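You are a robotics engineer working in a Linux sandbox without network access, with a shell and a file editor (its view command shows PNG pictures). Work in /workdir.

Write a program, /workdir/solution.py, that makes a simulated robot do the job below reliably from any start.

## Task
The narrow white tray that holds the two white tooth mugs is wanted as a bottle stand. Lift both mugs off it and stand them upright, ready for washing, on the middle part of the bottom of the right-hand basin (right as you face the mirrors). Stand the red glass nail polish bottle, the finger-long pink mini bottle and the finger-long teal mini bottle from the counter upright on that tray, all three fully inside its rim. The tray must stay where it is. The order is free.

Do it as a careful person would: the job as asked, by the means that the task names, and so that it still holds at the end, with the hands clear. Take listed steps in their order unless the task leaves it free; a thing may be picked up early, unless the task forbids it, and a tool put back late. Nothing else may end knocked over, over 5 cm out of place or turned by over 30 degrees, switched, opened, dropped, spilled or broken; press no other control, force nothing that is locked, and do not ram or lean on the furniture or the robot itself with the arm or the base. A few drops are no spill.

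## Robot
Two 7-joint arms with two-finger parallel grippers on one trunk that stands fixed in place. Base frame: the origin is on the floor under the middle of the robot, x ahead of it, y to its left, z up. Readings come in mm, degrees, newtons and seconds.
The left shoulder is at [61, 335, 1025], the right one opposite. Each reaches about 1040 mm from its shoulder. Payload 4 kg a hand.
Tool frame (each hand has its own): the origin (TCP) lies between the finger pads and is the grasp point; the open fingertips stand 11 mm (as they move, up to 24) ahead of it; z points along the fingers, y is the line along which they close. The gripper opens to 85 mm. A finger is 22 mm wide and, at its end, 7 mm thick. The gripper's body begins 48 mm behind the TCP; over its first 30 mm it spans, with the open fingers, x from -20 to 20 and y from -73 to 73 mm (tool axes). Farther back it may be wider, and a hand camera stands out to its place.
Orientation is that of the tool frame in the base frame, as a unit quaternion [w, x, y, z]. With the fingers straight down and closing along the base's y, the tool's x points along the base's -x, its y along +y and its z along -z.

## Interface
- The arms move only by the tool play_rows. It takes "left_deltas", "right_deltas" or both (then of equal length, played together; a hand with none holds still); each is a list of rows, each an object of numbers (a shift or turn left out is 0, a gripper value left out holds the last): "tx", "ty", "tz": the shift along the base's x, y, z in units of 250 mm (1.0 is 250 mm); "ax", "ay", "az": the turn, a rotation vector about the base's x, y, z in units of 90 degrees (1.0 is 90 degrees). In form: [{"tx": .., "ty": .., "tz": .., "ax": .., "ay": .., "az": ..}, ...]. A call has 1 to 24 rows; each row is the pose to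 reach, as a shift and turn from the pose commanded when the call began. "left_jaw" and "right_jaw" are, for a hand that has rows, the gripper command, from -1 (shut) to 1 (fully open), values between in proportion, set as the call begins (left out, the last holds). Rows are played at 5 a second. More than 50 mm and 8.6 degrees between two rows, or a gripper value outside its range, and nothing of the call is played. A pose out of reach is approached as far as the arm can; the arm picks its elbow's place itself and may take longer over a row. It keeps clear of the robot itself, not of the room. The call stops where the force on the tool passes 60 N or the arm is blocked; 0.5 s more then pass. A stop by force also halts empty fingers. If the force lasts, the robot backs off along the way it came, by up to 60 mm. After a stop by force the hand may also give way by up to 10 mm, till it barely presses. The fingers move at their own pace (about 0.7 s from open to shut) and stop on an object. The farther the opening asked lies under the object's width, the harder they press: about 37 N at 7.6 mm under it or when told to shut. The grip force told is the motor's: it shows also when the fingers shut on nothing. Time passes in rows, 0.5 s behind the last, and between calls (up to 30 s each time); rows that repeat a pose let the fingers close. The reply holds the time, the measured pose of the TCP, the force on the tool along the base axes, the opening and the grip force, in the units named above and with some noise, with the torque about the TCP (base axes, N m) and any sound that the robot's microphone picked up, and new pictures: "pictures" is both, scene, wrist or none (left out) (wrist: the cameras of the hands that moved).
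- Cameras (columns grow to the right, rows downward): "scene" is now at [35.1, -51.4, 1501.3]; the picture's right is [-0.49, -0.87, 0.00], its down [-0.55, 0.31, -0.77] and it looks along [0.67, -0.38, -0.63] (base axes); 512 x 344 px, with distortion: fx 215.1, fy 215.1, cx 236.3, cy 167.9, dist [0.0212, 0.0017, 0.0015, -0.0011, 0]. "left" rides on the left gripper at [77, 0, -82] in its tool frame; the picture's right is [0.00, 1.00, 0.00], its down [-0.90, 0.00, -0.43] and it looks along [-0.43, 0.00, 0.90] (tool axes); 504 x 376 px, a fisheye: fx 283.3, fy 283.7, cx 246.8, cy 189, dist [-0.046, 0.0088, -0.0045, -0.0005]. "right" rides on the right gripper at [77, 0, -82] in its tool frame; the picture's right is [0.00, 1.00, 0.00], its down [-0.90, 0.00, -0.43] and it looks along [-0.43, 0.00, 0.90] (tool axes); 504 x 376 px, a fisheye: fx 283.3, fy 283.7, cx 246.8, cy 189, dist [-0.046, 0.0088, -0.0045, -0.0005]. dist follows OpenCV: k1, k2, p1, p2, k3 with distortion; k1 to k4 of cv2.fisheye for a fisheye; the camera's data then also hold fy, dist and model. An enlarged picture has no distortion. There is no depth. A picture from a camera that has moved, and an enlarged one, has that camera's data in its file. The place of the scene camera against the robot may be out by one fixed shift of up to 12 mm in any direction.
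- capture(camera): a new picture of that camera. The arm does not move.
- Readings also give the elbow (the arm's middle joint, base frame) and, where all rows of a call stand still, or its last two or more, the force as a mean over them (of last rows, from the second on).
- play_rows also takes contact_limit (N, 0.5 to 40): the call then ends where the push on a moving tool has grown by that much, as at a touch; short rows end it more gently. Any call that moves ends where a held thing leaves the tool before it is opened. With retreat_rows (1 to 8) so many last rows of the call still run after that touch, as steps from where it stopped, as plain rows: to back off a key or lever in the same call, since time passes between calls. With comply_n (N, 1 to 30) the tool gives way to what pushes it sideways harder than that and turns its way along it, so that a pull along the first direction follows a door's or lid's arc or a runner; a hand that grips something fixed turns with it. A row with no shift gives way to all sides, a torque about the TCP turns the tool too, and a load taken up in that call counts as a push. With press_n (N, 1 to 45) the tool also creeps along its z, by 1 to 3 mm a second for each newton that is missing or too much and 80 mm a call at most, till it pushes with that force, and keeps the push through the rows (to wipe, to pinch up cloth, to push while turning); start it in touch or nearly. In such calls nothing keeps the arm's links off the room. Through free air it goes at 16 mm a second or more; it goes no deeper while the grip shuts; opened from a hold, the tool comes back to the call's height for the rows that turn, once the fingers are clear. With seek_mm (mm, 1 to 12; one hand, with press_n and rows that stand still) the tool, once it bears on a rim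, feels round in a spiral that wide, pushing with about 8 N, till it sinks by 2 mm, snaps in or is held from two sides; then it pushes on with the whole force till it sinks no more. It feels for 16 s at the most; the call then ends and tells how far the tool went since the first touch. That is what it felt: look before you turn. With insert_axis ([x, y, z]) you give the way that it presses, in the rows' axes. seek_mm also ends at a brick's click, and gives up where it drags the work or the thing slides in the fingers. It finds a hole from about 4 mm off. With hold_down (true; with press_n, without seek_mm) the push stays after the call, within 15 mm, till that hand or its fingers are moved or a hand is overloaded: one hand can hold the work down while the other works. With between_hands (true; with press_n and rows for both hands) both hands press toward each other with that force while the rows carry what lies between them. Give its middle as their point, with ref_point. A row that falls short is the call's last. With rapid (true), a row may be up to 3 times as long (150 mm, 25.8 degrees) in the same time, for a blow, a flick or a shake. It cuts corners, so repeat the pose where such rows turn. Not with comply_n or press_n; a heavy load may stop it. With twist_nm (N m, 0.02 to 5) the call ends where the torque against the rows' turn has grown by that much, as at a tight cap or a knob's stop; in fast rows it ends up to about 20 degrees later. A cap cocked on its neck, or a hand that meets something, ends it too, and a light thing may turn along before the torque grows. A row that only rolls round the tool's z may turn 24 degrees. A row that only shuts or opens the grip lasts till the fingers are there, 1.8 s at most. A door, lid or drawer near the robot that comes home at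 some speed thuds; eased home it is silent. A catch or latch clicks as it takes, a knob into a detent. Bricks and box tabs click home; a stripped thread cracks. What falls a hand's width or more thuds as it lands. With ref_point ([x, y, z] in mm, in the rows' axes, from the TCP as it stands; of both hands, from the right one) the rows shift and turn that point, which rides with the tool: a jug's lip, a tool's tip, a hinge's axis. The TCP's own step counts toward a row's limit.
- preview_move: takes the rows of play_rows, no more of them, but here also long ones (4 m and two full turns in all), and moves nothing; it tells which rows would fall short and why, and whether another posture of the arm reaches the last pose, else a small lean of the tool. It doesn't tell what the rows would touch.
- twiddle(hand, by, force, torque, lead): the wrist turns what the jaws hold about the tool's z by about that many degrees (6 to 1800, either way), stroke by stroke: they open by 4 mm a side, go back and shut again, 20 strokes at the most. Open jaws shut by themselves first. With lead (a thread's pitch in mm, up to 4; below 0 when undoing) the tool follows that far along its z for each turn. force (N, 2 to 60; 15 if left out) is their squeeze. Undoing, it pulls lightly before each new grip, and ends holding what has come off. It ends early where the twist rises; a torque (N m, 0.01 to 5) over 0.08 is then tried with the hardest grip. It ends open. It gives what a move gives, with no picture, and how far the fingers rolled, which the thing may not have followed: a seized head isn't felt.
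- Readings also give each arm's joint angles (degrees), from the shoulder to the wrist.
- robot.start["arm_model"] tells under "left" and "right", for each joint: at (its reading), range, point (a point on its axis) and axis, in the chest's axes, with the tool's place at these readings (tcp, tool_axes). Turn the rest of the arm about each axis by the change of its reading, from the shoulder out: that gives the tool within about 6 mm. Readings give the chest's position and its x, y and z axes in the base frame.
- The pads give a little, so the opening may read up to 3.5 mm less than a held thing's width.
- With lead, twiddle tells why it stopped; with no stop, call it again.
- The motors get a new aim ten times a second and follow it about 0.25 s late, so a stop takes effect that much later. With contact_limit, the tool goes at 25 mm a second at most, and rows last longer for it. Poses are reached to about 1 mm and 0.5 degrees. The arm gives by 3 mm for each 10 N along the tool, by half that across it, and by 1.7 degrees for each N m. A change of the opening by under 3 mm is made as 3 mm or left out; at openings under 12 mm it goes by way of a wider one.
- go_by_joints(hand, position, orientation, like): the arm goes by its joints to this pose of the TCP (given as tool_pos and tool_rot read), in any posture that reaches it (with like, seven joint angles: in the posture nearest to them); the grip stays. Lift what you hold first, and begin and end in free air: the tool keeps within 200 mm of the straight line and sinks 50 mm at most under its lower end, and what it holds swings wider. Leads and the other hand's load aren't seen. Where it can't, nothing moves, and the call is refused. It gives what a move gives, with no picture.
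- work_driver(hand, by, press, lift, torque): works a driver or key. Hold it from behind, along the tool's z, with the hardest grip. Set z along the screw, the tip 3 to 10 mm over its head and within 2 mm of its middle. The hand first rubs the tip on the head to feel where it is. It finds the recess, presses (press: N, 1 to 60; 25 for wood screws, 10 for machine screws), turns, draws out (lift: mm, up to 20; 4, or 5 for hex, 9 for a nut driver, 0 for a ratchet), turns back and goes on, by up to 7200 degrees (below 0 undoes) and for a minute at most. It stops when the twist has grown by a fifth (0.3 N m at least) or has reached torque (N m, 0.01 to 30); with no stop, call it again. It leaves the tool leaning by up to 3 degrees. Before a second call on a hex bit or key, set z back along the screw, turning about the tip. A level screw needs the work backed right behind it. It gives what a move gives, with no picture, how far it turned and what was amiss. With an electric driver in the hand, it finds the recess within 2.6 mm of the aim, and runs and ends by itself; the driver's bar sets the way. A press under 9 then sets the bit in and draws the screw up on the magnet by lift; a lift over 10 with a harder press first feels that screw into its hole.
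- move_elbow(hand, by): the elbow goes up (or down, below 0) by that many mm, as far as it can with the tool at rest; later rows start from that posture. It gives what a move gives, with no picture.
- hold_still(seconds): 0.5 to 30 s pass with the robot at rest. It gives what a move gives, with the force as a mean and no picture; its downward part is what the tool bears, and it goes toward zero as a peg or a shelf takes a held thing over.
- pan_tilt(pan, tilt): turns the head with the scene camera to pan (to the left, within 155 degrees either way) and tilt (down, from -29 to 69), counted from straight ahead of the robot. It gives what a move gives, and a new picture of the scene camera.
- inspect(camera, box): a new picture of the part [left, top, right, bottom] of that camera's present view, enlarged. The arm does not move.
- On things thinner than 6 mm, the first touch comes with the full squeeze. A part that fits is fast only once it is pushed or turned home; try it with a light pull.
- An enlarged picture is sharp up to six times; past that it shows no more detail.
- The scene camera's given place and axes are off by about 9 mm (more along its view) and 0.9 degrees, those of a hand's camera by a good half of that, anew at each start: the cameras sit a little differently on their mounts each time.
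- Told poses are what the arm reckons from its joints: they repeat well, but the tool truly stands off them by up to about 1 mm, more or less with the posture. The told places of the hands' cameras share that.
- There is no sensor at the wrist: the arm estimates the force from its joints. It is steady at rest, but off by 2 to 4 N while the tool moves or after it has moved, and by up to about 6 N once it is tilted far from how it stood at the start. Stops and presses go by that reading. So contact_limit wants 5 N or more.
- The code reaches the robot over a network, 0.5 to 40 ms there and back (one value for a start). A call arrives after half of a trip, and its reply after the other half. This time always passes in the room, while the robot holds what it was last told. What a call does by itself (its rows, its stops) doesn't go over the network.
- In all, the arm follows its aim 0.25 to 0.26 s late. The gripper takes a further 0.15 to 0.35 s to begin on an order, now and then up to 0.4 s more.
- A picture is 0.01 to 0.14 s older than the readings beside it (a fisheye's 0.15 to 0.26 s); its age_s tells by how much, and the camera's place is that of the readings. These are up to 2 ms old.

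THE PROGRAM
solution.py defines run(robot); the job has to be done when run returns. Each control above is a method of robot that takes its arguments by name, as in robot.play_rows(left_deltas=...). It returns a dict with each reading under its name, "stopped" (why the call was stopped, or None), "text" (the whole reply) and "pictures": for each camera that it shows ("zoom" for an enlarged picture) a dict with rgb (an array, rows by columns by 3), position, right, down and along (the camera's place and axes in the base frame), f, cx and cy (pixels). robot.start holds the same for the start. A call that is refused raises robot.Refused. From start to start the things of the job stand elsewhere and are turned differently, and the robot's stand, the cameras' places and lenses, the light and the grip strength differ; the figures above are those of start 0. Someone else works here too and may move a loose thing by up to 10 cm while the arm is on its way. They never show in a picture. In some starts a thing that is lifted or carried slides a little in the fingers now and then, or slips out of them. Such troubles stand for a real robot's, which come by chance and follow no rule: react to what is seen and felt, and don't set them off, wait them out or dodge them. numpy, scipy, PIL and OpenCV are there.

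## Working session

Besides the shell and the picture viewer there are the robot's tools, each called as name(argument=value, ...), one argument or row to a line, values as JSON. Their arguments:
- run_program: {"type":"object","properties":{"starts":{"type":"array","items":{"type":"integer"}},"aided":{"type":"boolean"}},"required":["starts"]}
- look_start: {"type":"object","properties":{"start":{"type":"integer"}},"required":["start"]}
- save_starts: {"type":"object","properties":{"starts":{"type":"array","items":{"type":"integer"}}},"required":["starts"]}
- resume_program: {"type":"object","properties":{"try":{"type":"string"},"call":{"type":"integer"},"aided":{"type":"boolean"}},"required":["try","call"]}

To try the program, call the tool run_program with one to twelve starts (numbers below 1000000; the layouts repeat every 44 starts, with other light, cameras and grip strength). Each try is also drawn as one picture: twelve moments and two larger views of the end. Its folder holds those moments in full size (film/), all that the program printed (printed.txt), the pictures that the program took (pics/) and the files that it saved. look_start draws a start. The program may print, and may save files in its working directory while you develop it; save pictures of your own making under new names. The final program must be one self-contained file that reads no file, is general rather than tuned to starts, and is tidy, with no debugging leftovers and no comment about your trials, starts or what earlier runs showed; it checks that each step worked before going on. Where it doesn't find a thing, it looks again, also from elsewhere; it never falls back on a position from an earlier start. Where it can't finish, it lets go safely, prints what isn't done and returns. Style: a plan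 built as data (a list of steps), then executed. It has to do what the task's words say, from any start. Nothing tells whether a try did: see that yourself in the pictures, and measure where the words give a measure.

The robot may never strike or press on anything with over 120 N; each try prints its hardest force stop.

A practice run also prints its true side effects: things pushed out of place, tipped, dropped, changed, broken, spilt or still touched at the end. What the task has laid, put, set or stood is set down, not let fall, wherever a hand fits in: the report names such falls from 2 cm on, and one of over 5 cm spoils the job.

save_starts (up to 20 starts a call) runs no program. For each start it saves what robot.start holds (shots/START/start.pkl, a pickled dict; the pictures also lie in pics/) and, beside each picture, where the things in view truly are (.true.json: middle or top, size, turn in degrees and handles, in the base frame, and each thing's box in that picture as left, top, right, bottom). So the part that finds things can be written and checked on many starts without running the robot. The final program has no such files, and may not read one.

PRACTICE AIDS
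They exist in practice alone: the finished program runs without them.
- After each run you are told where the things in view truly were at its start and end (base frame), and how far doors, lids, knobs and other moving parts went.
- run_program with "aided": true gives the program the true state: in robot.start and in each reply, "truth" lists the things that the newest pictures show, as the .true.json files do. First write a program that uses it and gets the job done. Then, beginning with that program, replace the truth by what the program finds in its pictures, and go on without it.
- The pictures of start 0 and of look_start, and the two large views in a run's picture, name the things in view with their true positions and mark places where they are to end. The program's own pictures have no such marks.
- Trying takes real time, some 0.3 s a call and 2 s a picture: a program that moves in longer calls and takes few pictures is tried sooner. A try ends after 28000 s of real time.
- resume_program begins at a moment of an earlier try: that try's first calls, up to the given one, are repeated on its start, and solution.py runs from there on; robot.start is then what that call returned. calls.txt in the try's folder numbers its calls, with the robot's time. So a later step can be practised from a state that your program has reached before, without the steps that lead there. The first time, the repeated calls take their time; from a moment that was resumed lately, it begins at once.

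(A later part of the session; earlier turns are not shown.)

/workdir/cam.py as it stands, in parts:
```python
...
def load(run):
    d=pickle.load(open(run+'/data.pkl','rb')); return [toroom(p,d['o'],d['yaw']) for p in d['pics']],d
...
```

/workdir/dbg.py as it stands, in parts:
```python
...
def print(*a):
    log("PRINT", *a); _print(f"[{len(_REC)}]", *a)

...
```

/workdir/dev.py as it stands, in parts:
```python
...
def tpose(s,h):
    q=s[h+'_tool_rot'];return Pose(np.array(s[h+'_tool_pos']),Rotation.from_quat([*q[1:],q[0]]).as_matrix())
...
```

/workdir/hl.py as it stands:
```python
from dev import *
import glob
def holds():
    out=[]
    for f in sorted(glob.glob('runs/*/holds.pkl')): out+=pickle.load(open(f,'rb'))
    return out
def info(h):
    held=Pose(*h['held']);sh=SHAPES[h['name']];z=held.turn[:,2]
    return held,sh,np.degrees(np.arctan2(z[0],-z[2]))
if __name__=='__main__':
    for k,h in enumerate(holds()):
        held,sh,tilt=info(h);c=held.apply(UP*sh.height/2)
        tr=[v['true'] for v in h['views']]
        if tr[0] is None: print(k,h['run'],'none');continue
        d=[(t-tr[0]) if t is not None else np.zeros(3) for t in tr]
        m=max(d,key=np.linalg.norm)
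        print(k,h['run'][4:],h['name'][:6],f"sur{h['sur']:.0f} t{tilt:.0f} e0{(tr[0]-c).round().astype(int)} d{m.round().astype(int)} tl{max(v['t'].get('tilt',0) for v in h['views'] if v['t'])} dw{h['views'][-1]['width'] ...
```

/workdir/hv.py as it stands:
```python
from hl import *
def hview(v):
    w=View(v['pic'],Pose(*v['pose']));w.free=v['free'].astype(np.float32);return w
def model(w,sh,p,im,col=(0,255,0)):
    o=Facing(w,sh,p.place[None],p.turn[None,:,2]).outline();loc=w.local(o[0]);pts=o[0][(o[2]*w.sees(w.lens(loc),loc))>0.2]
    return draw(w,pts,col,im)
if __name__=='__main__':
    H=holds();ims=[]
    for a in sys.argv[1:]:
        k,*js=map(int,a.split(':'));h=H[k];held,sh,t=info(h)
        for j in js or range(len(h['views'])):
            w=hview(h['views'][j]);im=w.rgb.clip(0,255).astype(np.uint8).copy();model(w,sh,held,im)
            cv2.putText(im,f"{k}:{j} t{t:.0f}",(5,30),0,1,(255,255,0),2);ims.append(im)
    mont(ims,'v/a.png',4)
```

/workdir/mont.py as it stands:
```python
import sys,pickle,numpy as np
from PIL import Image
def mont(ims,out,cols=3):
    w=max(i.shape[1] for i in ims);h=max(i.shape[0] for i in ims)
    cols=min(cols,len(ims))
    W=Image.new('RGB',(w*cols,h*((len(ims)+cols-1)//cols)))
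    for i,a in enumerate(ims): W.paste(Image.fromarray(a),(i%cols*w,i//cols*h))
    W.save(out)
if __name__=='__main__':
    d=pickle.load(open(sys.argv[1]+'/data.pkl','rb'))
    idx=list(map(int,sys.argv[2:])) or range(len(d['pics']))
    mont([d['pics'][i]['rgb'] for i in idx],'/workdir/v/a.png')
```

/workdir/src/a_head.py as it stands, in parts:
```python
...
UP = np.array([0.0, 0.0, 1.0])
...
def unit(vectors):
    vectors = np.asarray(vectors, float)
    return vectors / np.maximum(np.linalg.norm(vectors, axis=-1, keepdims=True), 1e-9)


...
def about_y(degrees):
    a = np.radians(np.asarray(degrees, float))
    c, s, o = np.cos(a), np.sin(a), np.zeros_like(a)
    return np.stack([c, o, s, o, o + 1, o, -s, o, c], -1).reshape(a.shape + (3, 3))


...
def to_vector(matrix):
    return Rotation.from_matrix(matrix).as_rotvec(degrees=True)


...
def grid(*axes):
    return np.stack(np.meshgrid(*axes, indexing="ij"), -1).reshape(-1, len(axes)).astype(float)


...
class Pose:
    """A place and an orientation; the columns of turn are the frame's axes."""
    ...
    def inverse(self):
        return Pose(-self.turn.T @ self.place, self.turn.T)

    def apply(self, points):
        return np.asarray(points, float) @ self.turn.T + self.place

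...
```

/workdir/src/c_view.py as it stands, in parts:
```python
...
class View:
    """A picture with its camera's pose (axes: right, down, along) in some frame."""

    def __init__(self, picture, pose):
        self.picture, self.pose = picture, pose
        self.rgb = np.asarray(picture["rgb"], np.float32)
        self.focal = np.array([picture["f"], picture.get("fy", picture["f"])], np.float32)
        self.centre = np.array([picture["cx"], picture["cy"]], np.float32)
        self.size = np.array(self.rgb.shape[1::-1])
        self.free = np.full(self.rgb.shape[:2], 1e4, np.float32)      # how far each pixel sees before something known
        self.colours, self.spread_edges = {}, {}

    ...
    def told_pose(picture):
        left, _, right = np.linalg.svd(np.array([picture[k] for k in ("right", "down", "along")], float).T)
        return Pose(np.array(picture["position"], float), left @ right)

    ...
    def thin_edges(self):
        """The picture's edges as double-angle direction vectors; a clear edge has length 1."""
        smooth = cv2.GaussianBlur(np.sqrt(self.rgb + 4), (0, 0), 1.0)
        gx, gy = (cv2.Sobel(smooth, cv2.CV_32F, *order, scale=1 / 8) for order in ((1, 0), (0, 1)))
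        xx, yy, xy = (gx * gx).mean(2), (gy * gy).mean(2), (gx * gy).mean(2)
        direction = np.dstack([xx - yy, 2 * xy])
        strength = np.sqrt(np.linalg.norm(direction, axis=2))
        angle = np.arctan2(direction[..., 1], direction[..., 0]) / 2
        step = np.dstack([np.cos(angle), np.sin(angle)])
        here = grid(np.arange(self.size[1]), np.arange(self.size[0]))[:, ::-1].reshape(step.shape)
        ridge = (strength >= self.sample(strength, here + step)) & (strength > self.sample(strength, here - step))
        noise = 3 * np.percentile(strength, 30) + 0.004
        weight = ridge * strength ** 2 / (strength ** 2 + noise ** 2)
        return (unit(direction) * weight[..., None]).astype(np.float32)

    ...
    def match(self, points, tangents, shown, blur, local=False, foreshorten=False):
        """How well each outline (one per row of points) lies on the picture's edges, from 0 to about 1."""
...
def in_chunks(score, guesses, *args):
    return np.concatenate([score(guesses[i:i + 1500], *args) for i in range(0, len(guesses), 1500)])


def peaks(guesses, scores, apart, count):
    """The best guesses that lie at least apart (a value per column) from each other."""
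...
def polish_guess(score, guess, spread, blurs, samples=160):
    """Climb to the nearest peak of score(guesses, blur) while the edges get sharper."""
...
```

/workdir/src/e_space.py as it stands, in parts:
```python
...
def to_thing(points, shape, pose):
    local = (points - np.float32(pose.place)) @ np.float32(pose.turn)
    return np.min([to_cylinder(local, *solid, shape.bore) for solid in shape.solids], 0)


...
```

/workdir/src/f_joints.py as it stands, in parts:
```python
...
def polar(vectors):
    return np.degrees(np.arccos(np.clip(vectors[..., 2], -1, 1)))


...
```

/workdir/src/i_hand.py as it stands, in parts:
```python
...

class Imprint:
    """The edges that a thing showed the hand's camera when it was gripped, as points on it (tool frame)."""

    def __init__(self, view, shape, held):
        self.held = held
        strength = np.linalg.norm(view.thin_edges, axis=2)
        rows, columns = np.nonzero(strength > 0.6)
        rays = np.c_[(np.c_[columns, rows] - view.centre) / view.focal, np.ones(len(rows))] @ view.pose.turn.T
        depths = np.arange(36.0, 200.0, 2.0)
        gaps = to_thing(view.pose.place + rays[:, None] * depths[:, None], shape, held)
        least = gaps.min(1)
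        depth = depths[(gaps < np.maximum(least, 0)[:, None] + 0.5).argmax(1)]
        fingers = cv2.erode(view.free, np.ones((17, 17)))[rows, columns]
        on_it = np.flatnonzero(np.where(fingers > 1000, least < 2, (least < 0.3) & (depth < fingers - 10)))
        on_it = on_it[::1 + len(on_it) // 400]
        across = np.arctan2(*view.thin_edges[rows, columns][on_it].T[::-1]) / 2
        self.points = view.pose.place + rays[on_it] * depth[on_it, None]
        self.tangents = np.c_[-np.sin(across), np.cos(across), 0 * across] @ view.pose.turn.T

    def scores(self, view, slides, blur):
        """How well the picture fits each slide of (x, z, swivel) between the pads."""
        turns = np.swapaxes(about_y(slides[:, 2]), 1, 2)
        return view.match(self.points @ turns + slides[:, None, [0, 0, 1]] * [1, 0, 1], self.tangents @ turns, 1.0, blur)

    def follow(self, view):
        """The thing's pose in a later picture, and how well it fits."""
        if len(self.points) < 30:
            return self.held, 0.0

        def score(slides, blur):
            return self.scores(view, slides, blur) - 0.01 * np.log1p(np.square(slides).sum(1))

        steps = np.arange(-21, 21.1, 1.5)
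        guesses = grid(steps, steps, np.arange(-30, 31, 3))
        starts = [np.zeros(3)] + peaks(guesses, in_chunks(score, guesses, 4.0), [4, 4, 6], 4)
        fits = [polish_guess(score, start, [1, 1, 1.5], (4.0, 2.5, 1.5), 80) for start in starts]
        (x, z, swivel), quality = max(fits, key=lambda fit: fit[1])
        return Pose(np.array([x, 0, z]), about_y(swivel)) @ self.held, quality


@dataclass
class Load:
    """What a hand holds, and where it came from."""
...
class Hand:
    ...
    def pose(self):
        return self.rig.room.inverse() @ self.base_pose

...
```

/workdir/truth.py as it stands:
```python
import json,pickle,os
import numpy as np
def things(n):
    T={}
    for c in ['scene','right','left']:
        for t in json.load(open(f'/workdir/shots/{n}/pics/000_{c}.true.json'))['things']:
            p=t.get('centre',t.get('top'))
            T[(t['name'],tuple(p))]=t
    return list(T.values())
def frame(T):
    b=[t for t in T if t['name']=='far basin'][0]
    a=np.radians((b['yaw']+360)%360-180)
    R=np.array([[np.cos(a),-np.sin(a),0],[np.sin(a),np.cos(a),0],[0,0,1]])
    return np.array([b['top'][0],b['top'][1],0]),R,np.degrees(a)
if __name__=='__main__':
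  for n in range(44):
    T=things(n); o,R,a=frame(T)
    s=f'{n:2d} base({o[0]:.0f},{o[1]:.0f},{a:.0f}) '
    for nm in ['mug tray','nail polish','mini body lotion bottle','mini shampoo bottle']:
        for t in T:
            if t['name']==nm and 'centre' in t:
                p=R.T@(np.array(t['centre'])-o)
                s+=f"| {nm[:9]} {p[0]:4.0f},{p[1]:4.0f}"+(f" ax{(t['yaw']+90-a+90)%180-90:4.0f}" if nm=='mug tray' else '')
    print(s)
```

View /workdir/v/a.png

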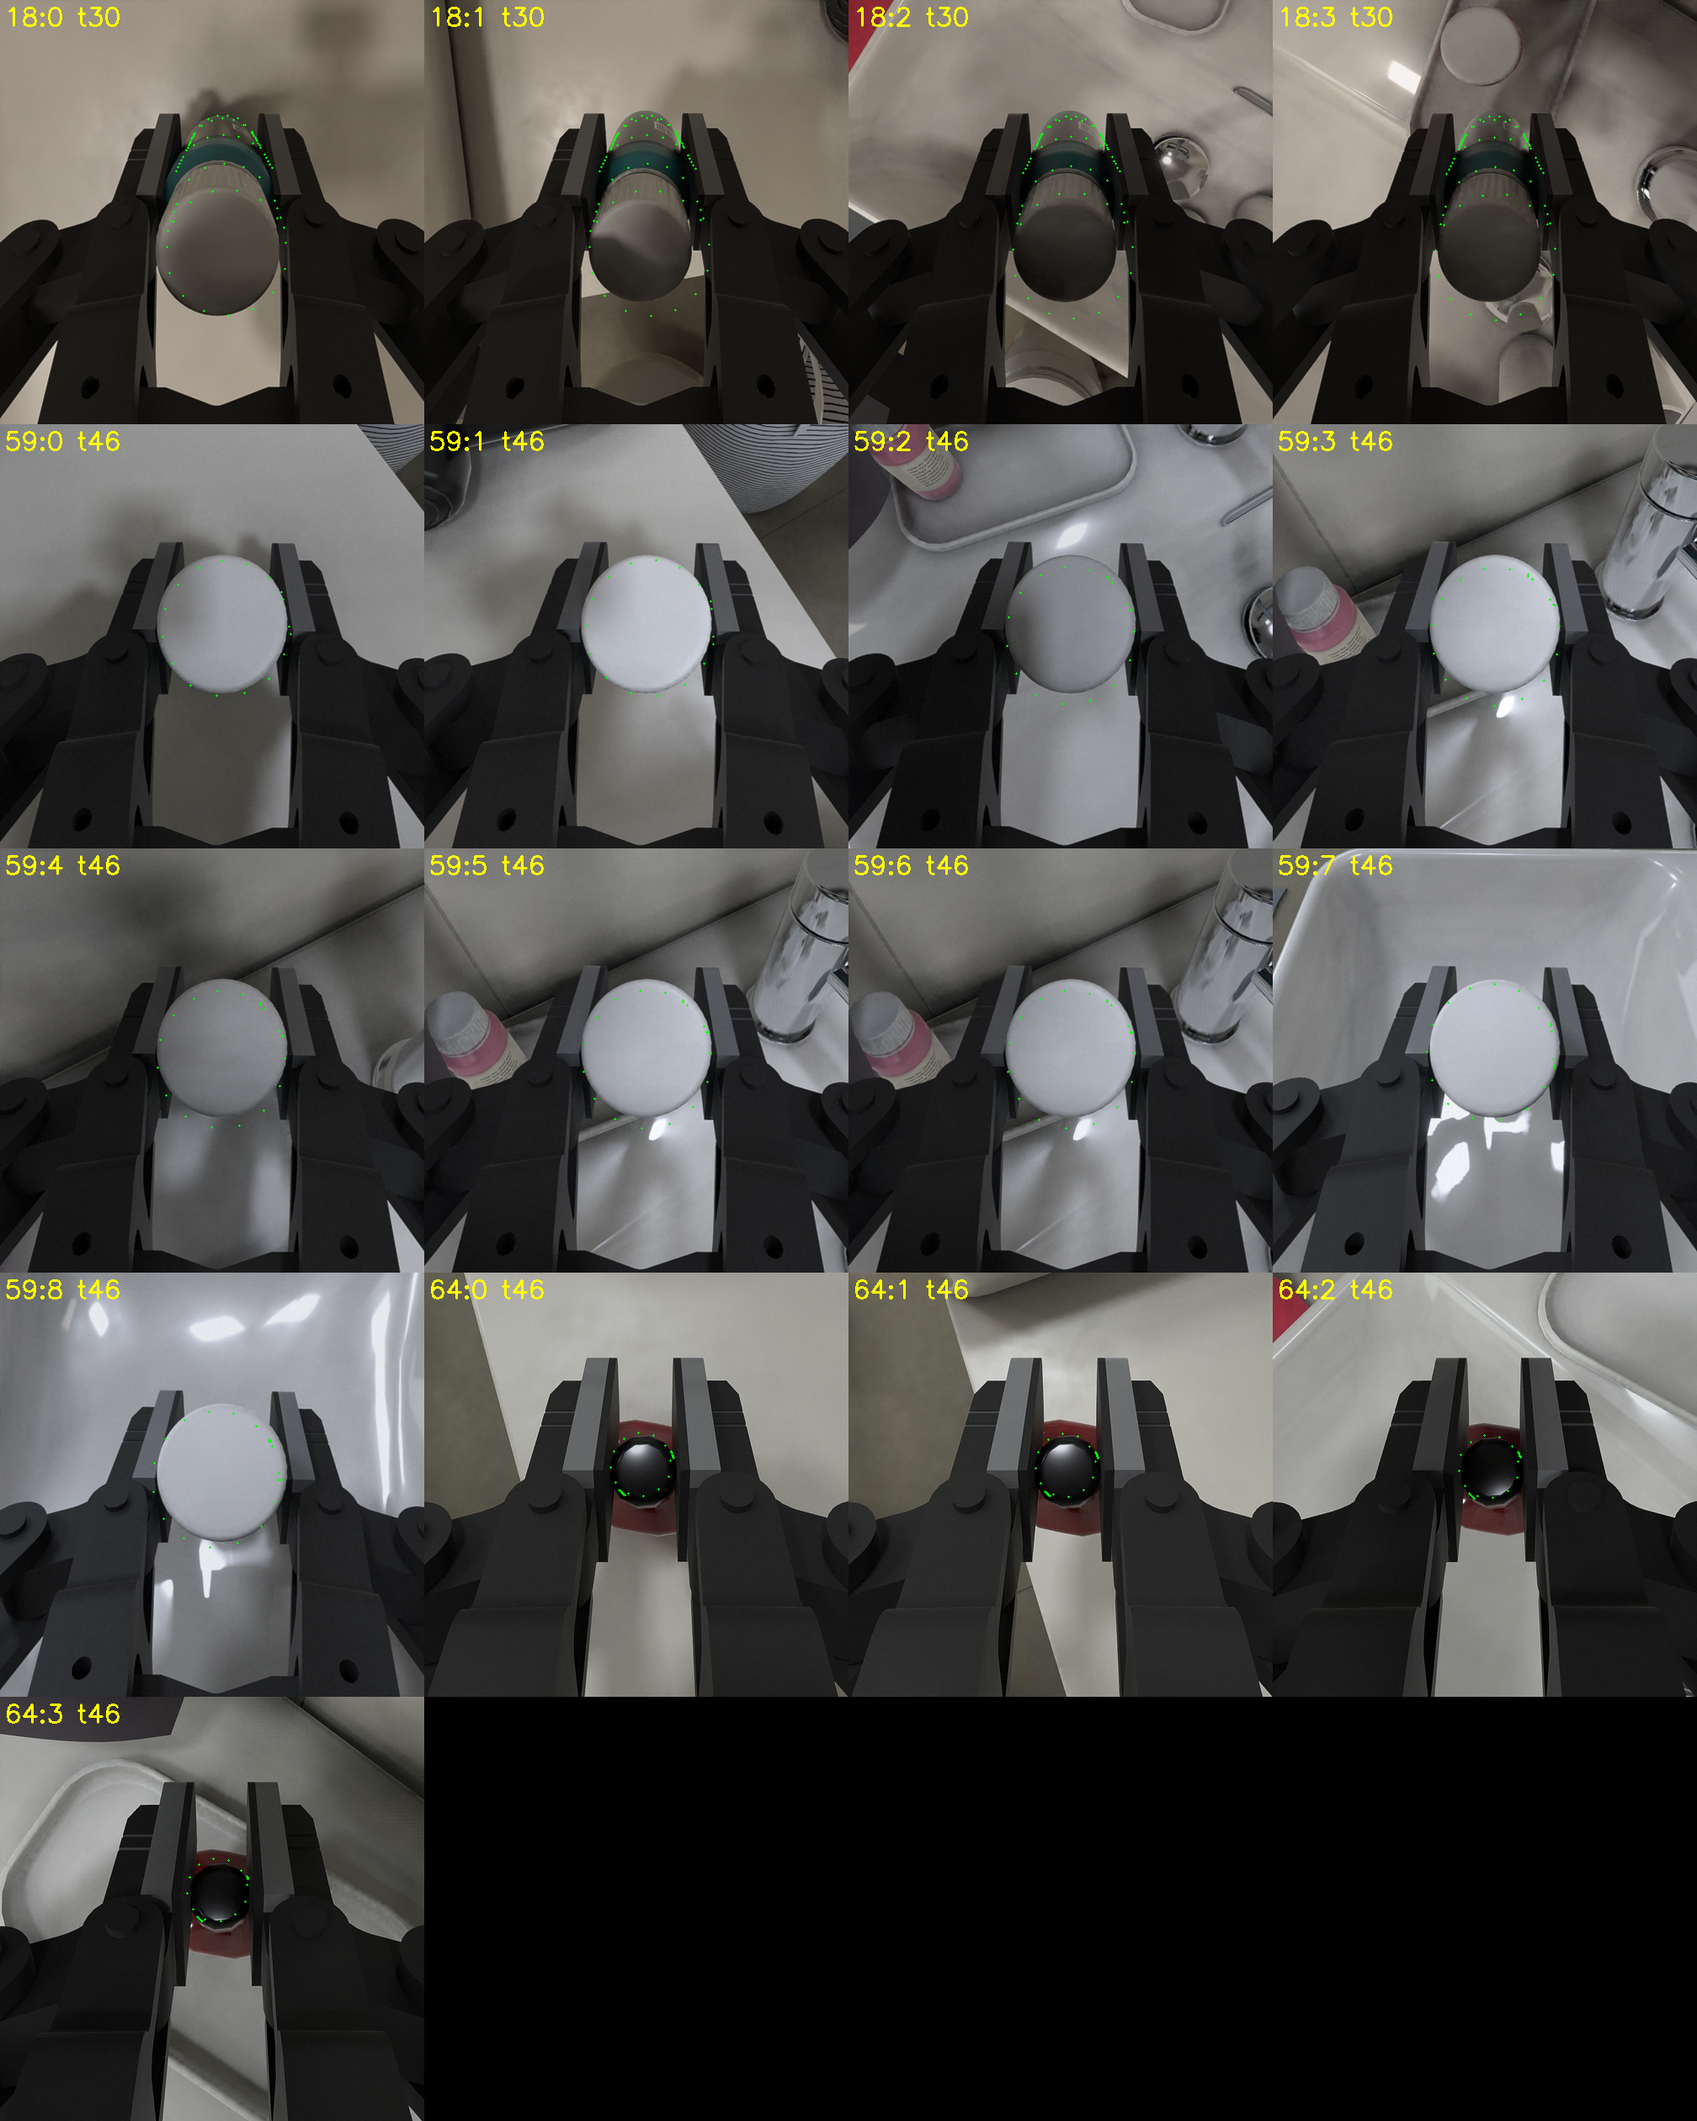

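```bash
cd /workdir && cat > ht.py <<'EOF'
from hv import *
def strong(view,sigma=2.0):
    smooth = cv2.GaussianBlur(np.sqrt(view.rgb + 4), (0, 0), sigma)
    gx, gy = (cv2.Sobel(smooth, cv2.CV_32F, *order, scale=1 / 8) for order in ((1, 0), (0, 1)))
    return np.sqrt((gx*gx+gy*gy).mean(2))
if __name__=='__main__':
    H=holds();ims=[]
    for a in sys.argv[1:]:
        k,j=map(int,a.split(':'));h=H[k];held,sh,t=info(h);w=hview(h['views'][j])
        e=np.linalg.norm(w.thin_edges,axis=2);s=strong(w,1.0)
        im=(w.rgb*0.6).clip(0,255).astype(np.uint8)
        im[(e>0.6)]=(255,0,0);im[(e>0.6)&(s>0.1)]=(255,255,0);im[(e>0.6)&(s>0.2)]=(0,255,0)
        cv2.putText(im,f"{k}:{j} t{t:.0f}",(5,30),0,1,(255,255,0),2);ims.append(im)
    mont(ims,'v/a.png',4)
EOF
export OMP_NUM_THREADS=1 OPENBLAS_NUM_THREADS=1; python ht.py 18:0 59:0 64:0 1:0 5:0 10:0 14:0 16:0 53:0 27:0 33:0 60:0
```

```text
(no output)
```

View /workdir/v/a.png

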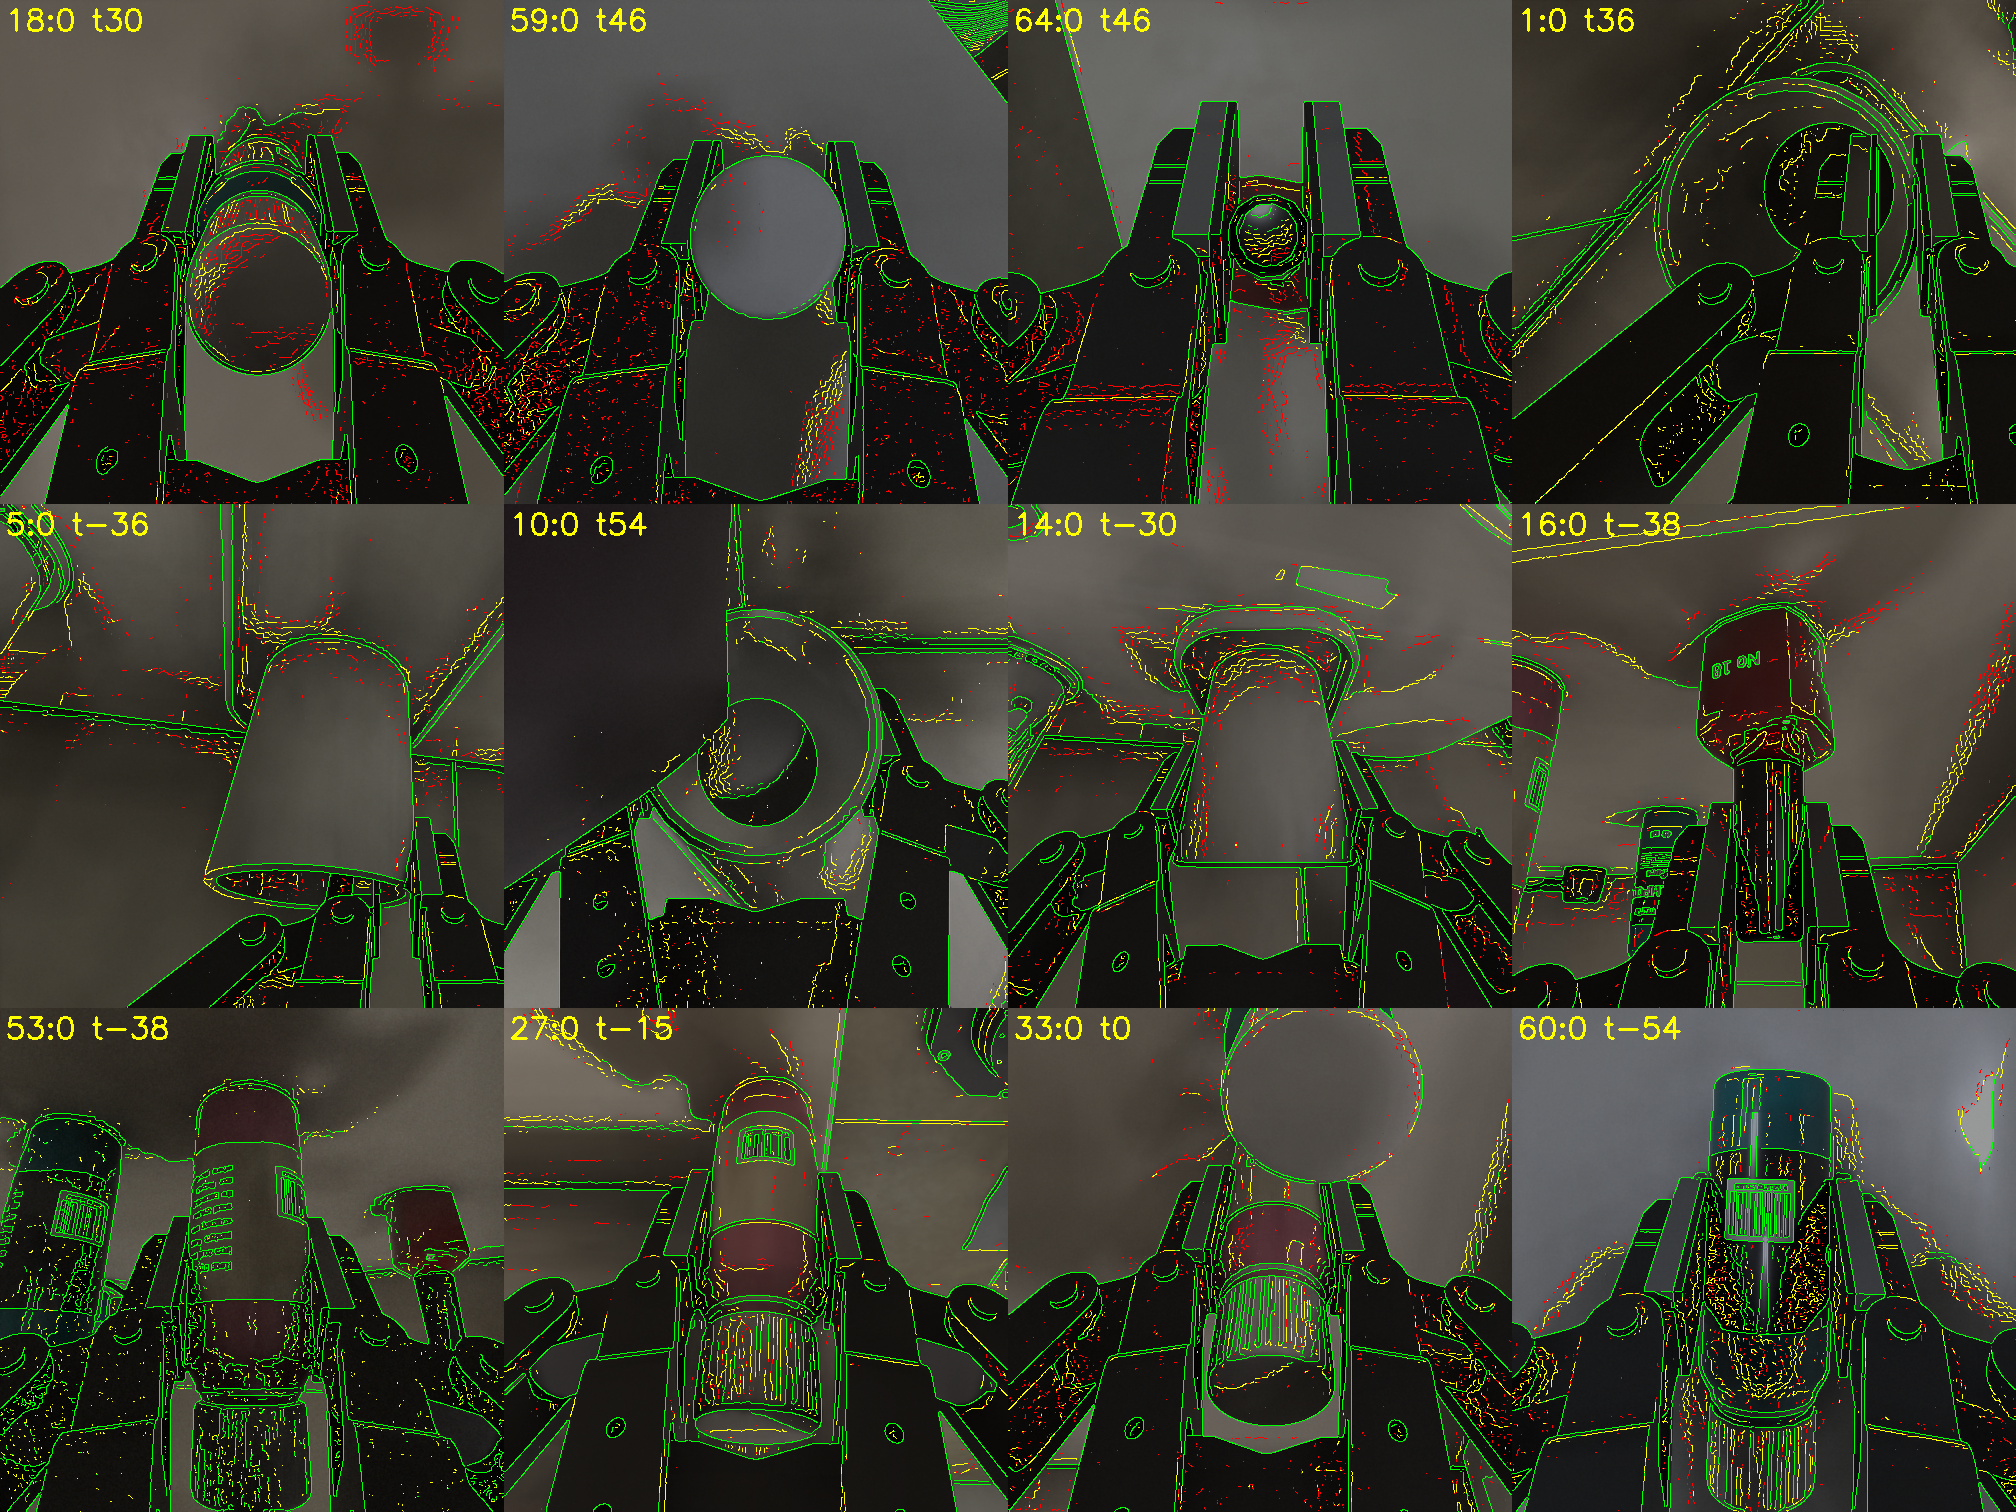

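```bash
cd /workdir && python - <<'EOF'
import re
p='src/c_view.py';s=open(p).read()
s=s.replace('''    def __init__(self, picture, pose):
        self.picture, self.pose = picture, pose
''','''    def __init__(self, picture, pose, faintest=0.004):
        self.picture, self.pose, self.faintest = picture, pose, faintest
''').replace("noise = 3 * np.percentile(strength, 30) + 0.004","noise = 3 * np.percentile(strength, 30) + self.faintest")
open(p,'w').write(s)
p='src/i_hand.py';s=open(p).read()
a=s.index('class Imprint:');b=s.index('@dataclass\nclass Load')
new='''class Imprint:
    """The long, clear edges that a thing showed the hand's camera when it was gripped, as points on it (tool frame)."""

    def __init__(self, view, shape, held, down):
        self.held, self.ways = held, np.array([unit(down * [1, 0, 1]), unit(np.cross(down, [0, 1, 0]))])
        _, chains, sizes, _ = cv2.connectedComponentsWithStats(np.uint8(np.linalg.norm(view.thin_edges, axis=2) > 0.6))
        rows, columns = np.nonzero((chains > 0) & (sizes[chains, cv2.CC_STAT_AREA] >= 25))
        rays = np.c_[(np.c_[columns, rows] - view.centre) / view.focal, np.ones(len(rows))] @ view.pose.turn.T
        depths = np.arange(36.0, 200.0, 2.0)
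        gaps = to_thing(view.pose.place + rays[:, None] * depths[:, None], shape, held)
        least = gaps.min(1)
        depth = depths[(gaps < np.maximum(least, 0)[:, None] + 0.5).argmax(1)]
        fingers = cv2.erode(view.free, np.ones((13, 13)))[rows, columns]
        on_it = np.flatnonzero(np.where(fingers > 1000, least < 2.5, (least < 0.3) & (depth < fingers - 10)))
        on_it = on_it[::1 + len(on_it) // 400]
        across = np.arctan2(*view.thin_edges[rows, columns][on_it].T[::-1]) / 2
        self.points = view.pose.place + rays[on_it] * depth[on_it, None]
        self.tangents = np.c_[-np.sin(across), np.cos(across), 0 * across] @ view.pose.turn.T

    def scores(self, view, slides, blur):
        """How well the picture fits each slide of (down, across, swivel) between the pads."""
        turns = np.swapaxes(about_y(slides[:, 2]), 1, 2)
        return view.match(self.points @ turns + (slides[:, :2] @ self.ways)[:, None], self.tangents @ turns, 1.0, blur)

    def follow(self, view):
        """The thing's pose in a later picture; unless that clearly shows a slide, it is taken to be unchanged."""
        if len(self.points) < 30:
            return self.held

        def score(slides, blur):
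            return self.scores(view, slides, blur) - 0.02 * np.sqrt(1 + np.square(slides / [4, 1, 2.5]).sum(1))

        guesses = grid(np.arange(-3, 28, 1.5), np.arange(-6, 6.1, 1.5), np.arange(-18, 19, 2))
        fits = [polish_guess(score, start, [1, 1, 1.5], (4.0, 2.5, 2.0), 80)
                for start in peaks(guesses, in_chunks(score, guesses, 4.0), [4, 4, 6], 4)]
        slide, quality = max(fits, key=lambda fit: fit[1])
        self.debug = slide, quality, score(np.zeros((1, 3)), 2.0)[0]
        if quality < max(0.2, score(np.zeros((1, 3)), 2.0)[0] + 0.05):
            return self.held
        return Pose(slide[:2] @ self.ways, about_y(slide[2])) @ self.held


'''
s=s[:a]+new+s[b:]
open(p,'w').write(s)
EOF
cat > he.py <<'EOF'
from hv import *
F=float(os.environ.get('F',0.1));ks=list(map(int,sys.argv[1:]))
def hview(v):
    w=View(v['pic'],Pose(*v['pose']),F);w.free=v['free'].astype(np.float32);return w
bad=0
for k,h in enumerate(holds()):
    if ks and k not in ks: continue
    held,sh,t=info(h);V=h['views'];half=UP*sh.height/2
    im=Imprint(hview(V[0]),sh,held,-V[0]['tool'][1][2]);out=[];show=False
    for j,v in enumerate(V[1:4],1):
        p=im.follow(hview(v));d=p.apply(half)-held.apply(half)
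        if v['true'] is None or V[0]['true'] is None or not hasattr(im,'debug'): continue
        tr=v['true']-V[0]['true'];e=np.linalg.norm((d-tr)[[0,2]]);tl=polar(v['tool'][1]@p.turn[:,2]);s,q,q0=im.debug
        out.append(f"[{s[0]:.0f},{s[1]:.0f},{s[2]:.0f}]{'*' if p is not held else ''} q{q:.2f}/{q0:.2f} e{e:.1f} tl{tl:.0f}/{v['t'].get('tilt')}")
        show|=e>2.6 or abs(tl-v['t'].get('tilt',0))>2.6 or np.linalg.norm(tr)>3.5 or max(q,q0)<0.25
    if show or ks or len(im.points)<60: print(k,h['name'][:4],f"s{h['sur']:.0f} t{t:.0f} n{len(im.points)}",' | '.join(out))
EOF
export OMP_NUM_THREADS=1 OPENBLAS_NUM_THREADS=1; time python he.py
```

```text
1 seco s4 t36 n347 [-0,0,1] q0.59/0.58 e1.4 tl0/1 | [2,0,1]* q0.45/0.38 e2.3 tl1/4 | [2,0,1]* q0.46/0.39 e2.9 tl8/5
16 nail s0 t-38 n392 [0,-0,0]* q0.65/0.53 e0.8 tl0/1 | [4,0,-3]* q0.45/0.18 e0.6 tl3/3 | [4,0,-3]* q0.37/0.15 e1.0 tl3/3
17 pink s0 t-30 n389 [0,0,-0] q0.62/0.60 e0.6 tl0/0 | [0,-1,2] q0.46/0.43 e3.2 tl0/2 | [0,-1,1] q0.46/0.43 e3.1 tl0/3
18 teal s0 t30 n396 [12,3,5]* q0.55/0.22 e1.0 tl5/5 | [11,3,2]* q0.51/0.24 e1.7 tl3/1 | [10,3,1]* q0.41/0.21 e2.6 tl4/1
20 seco s0 t-46 n381 [-0,0,-1] q0.52/0.50 e0.6 tl0/0 | [0,1,2] q0.39/0.37 e1.0 tl0/0 | [0,1,1] q0.25/0.23 e0.9 tl0/0
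23 teal s0 t15 n397 [3,-0,-2]* q0.65/0.26 e1.6 tl2/0 | [2,-0,-2]* q0.65/0.31 e2.3 tl1/1 | [2,-0,-2]* q0.60/0.26 e2.7 tl1/2
24 teal s0 t54 n368 [-0,-0,0]* q0.71/0.64 e0.8 tl1/0 | [3,-0,-0]* q0.53/0.44 e2.8 tl0/0 | [2,-0,-0] q0.59/0.56 e0.3 tl0/0
35 nail s0 t30 n322 [0,-0,-0] q0.62/0.57 e0.7 tl0/1 | [6,2,2]* q0.31/0.24 e7.4 tl1/2 | [0,1,0]* q0.55/0.31 e0.9 tl0/2
38 seco s0 t46 n317 [-0,0,-1] q0.38/0.35 e1.1 tl0/0 | [4,1,0]* q0.35/0.28 e3.5 tl1/0 | [4,1,-0] q0.40/0.40 e1.0 tl0/0
43 pink s0 t46 n322 [1,-0,0] q0.90/0.87 e0.2 tl0/0 | [4,0,1]* q0.65/0.26 e4.1 tl2/1 | [3,0,2]* q0.73/0.20 e3.0 tl2/0
45 teal s0 t46 n284 [3,0,-1]* q0.73/0.46 e2.5 tl2/0 | [4,1,-1]* q0.66/0.51 e3.9 tl1/1 | [3,1,-1]* q0.74/0.60 e3.2 tl1/1
46 firs s0 t30 n350 [-0,-0,0] q0.56/0.56 e0.4 tl0/0 | [-3,-0,1]* q0.48/0.43 e3.5 tl1/2 | [-1,0,1] q0.54/0.49 e0.5 tl2/2
51 seco s4 t-36 n316 [1,-0,-0] q0.49/0.45 e0.3 tl0/1 | [2,0,-5] q0.12/0.09 e1.3 tl3/7 | [0,-1,-1] q0.15/0.14 e1.1 tl0/6
52 firs s0 t-38 n388 [-0,-0,-1] q0.65/0.64 e0.2 tl0/0 | [-1,-0,1]* q0.43/0.15 e2.3 tl1/2 | [-3,1,-2]* q0.37/0.12 e0.9 tl2/2
61 nail s0 t38 n316 [0,0,-0] q0.80/0.78 e0.9 tl0/1 | [-7,-2,-1]* q0.42/0.16 e6.3 tl1/1 | [-4,-2,-1]* q0.46/0.21 e3.8 tl1/1
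64 nail s0 t46 n279 [-1,-0,-0]* q0.83/0.75 e1.3 tl0/0 | [3,-0,-1]* q0.73/0.59 e1.0 tl1/0 | [7,-0,-1]* q0.71/0.47 e1.4 tl0/0
65 pink s0 t54 n320 [-4,1,2]* q0.61/0.23 e3.9 tl2/0 | [1,0,2]* q0.60/0.45 e2.8 tl0/1 | [-6,0,2]* q0.61/0.46 e9.3 tl0/2
68 seco s4 t-36 n289 [-1,0,-0]* q0.53/0.42 e1.0 tl0/1 | [-1,-3,-1]* q0.30/0.25 e3.2 tl1/1 | [-0,0,-0] q0.27/0.27 e3.3 tl0/1
real	0m59.483s
user	0m56.371s
sys	0m4.188s
```

```bash
cd /workdir && cat > t1.py <<'EOF'
from hv import *
H=holds()
for k in (59,61,65,43):
    for v in H[k]['views'][:5]:
        p=Pose(*v['pose']);p0=Pose(*H[k]['views'][0]['pose'])
        print(k,v['i'],p.place,to_vector(p0.turn.T@p.turn),round(v['pic']['f'],1),v['pic']['cx'],v['pic']['cy'],v['pic']['rgb'].shape)
print({k:(x if k!='rgb' else 0) for k,x in v['pic'].items()})
EOF
python t1.py; grep -n "inspect" runs/017_start14/calls.txt | sed -n 18,30p
```

```text
59 137 [ 78.53   1.31 -76.09] [0. 0. 0.] 453.2 278.0 66.6 (504, 504, 3)
59 141 [ 78.25   1.24 -76.11] [0.08 0.07 0.  ] 453.2 278.0 66.6 (504, 504, 3)
59 146 [ 79.13   1.93 -75.05] [0.02 0.12 0.05] 453.2 278.0 66.6 (504, 504, 3)
59 149 [ 79.35   1.74 -75.06] [-0.01  0.1   0.  ] 453.2 278.0 66.6 (504, 504, 3)
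59 153 [ 79.33   2.02 -75.29] [0.02 0.12 0.04] 453.2 278.0 66.6 (504, 504, 3)
61 256 [ 78.57   2.92 -76.23] [0. 0. 0.] 629.3 269.7 -16.8 (504, 504, 3)
61 260 [ 78.48   3.18 -75.95] [-0.09 -0.08 -0.06] 629.3 269.7 -16.8 (504, 504, 3)
61 264 [ 79.55   2.04 -75.09] [-0.08 -0.05 -0.07] 629.3 269.7 -16.8 (504, 504, 3)
61 268 [ 79.35   2.33 -75.06] [-0.02 -0.04 -0.05] 629.3 269.7 -16.8 (504, 504, 3)
65 141 [ 73.04   2.43 -77.02] [0. 0. 0.] 410.8 283.3 119.8 (504, 504, 3)
65 145 [ 73.3    2.67 -77.19] [-0.03  0.05 -0.12] 410.8 283.3 119.8 (504, 504, 3)
65 149 [ 73.9    3.04 -76.15] [-0.06 -0.05 -0.01] 410.8 283.3 119.8 (504, 504, 3)
65 153 [ 73.84   3.15 -76.32] [ 0.06  0.   -0.07] 410.8 283.3 119.8 (504, 504, 3)
43 165 [ 75.53   0.43 -79.46] [0. 0. 0.] 448.8 250.0 92.1 (504, 504, 3)
43 169 [ 75.42   0.64 -79.43] [0.02 0.01 0.01] 448.8 250.0 92.1 (504, 504, 3)
43 173 [ 74.24   1.07 -79.84] [-0.07  0.16 -0.09] 448.8 250.0 92.1 (504, 504, 3)
43 178 [ 74.16   0.93 -80.44] [-0.    0.1  -0.07] 448.8 250.0 92.1 (504, 504, 3)
43 181 [ 74.15   0.65 -80.27] [-0.06  0.12 -0.09] 448.8 250.0 92.1 (504, 504, 3)
{'position': array([ 597.4,   99.7, 1128.2]), 'right': array([ 0.77, -0.64,  0.  ]), 'down': array([-0.61, -0.73, -0.29]), 'along': array([ 0.19,  0.22, -0.96]), 'f': 448.8, 'cx': 250.0, 'cy': 92.1, 'age_s': 0.191, 'rgb': 0}
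67:67 128.6 s inspect
70:70 136.5 s inspect
74:74 144.3 s inspect
82:82 155.2 s inspect
86:86 162.8 s inspect
93:93 190.9 s inspect
96:96 196.2 s inspect
100:100 202.5 s inspect
104:104 205.9 s inspect
109:109 216.7 s inspect
113:113 224.7 s inspect
121:121 236.0 s inspect
125:125 245.9 s inspect
```

```bash
cd /workdir && cat > t1.py <<'EOF'
from dev import *
s,rec=pickle.load(open('runs/017_start14/rec.pkl','rb'));last=dict(s);n=0
for h in ('left','right'):
    c=tpose(s,h).inverse()@View.told_pose(s['pictures'][h]);print(h,c.place,to_vector(c.turn))
for i,(name,k,r) in enumerate(rec):
    if isinstance(r,str): continue
    last.update(r)
    if name=='inspect' and 125<i<175:
        h=k['camera'];c=tpose(last,h).inverse()@View.told_pose(r['pictures']['zoom']);print(i,rec[i-1][0],h,k['box'],c.place,to_vector(c.turn))
EOF
python t1.py
```

```text
left [ 76.2  -0.3 -81.5] [-19.95 -19.96  88.3 ]
right [ 76.14   0.1  -81.45] [-19.92 -19.97  88.31]
129 hold_still right [10.0, 155.0, 224.0, 376.0] [ 76.74  -0.73 -82.2 ] [-19.89 -19.93  88.33]
132 hold_still right [109.0, 60.0, 388.0, 326.0] [ 76.83  -0.98 -81.68] [-19.89 -19.96  88.34]
136 hold_still right [118.0, 170.0, 355.0, 376.0] [ 76.95  -0.9  -81.84] [-19.93 -20.08  88.32]
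140 hold_still right [118.0, 170.0, 355.0, 376.0] [ 76.66  -0.98 -81.86] [-19.92 -19.96  88.32]
145 hold_still right [118.0, 170.0, 355.0, 376.0] [ 77.55  -0.3  -80.79] [-20.02 -19.96  88.34]
148 hold_still right [118.0, 170.0, 355.0, 376.0] [ 77.77  -0.48 -80.8 ] [-20.01 -20.    88.3 ]
152 hold_still right [118.0, 170.0, 355.0, 376.0] [ 77.75  -0.21 -81.04] [-20.02 -19.97  88.34]
160 hold_still right [118.0, 170.0, 355.0, 376.0] [ 77.43  -0.5  -80.78] [-20.   -19.98  88.31]
162 hold_still right [118.0, 170.0, 355.0, 376.0] [ 77.43  -0.5  -80.78] [-20.   -19.98  88.32]
168 hold_still right [118.0, 170.0, 355.0, 376.0] [ 76.72   0.51 -81.75] [-19.9  -20.01  88.3 ]
172 hold_still right [118.0, 170.0, 355.0, 376.0] [ 77.33   0.84 -81.47] [-20.04 -20.1   88.31]
```

```bash
cd /workdir && sed -i 's/p=im.follow(hview(v));/v=dict(v,pose=V[0]["pose"]);p=im.follow(hview(v));/' he.py && export OMP_NUM_THREADS=1 OPENBLAS_NUM_THREADS=1; python he.py
```

```text
1 seco s4 t36 n347 [0,0,0] q0.63/0.63 e1.4 tl0/1 | [-1,-0,4]* q0.51/0.44 e2.6 tl4/4 | [-1,-0,5]* q0.55/0.47 e2.8 tl5/5
16 nail s0 t-38 n392 [0,-0,-0] q0.65/0.65 e0.3 tl0/1 | [4,0,-3]* q0.43/0.18 e0.4 tl3/3 | [4,0,-3]* q0.39/0.15 e1.0 tl3/3
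18 teal s0 t30 n396 [12,3,5]* q0.58/0.20 e1.1 tl5/5 | [12,3,5]* q0.55/0.18 e1.1 tl0/1 | [12,3,5]* q0.48/0.15 e0.9 tl0/1
23 teal s0 t15 n397 [3,0,-2]* q0.66/0.32 e1.4 tl2/0 | [3,0,-2]* q0.67/0.33 e1.3 tl0/1 | [3,0,-2]* q0.64/0.31 e1.5 tl0/2
51 seco s4 t-36 n316 [0,0,-0] q0.49/0.49 e0.3 tl0/1 | [1,-3,-5] q0.13/0.09 e1.3 tl3/7 | [1,-1,-3] q0.20/0.16 e1.1 tl0/6
52 firs s0 t-38 n388 [-0,0,0] q0.69/0.69 e0.2 tl0/0 | [-1,-1,1]* q0.41/0.15 e2.6 tl1/2 | [-3,0,-2]* q0.38/0.12 e1.2 tl2/2
64 nail s0 t46 n279 [-0,0,-0] q0.84/0.84 e0.2 tl0/0 | [4,0,-0]* q0.74/0.66 e0.6 tl0/0 | [7,0,-1]* q0.72/0.48 e1.1 tl0/0
65 pink s0 t54 n320 [-1,1,2]* q0.71/0.24 e1.6 tl2/0 | [3,1,2]* q0.77/0.25 e0.7 tl0/1 | [3,1,2]* q0.81/0.25 e1.3 tl0/2
68 seco s4 t-36 n289 [0,1,-0] q0.53/0.52 e0.6 tl0/1 | [-0,-0,-1] q0.40/0.40 e2.8 tl0/1 | [-0,-0,-1] q0.37/0.36 e3.3 tl0/1
```

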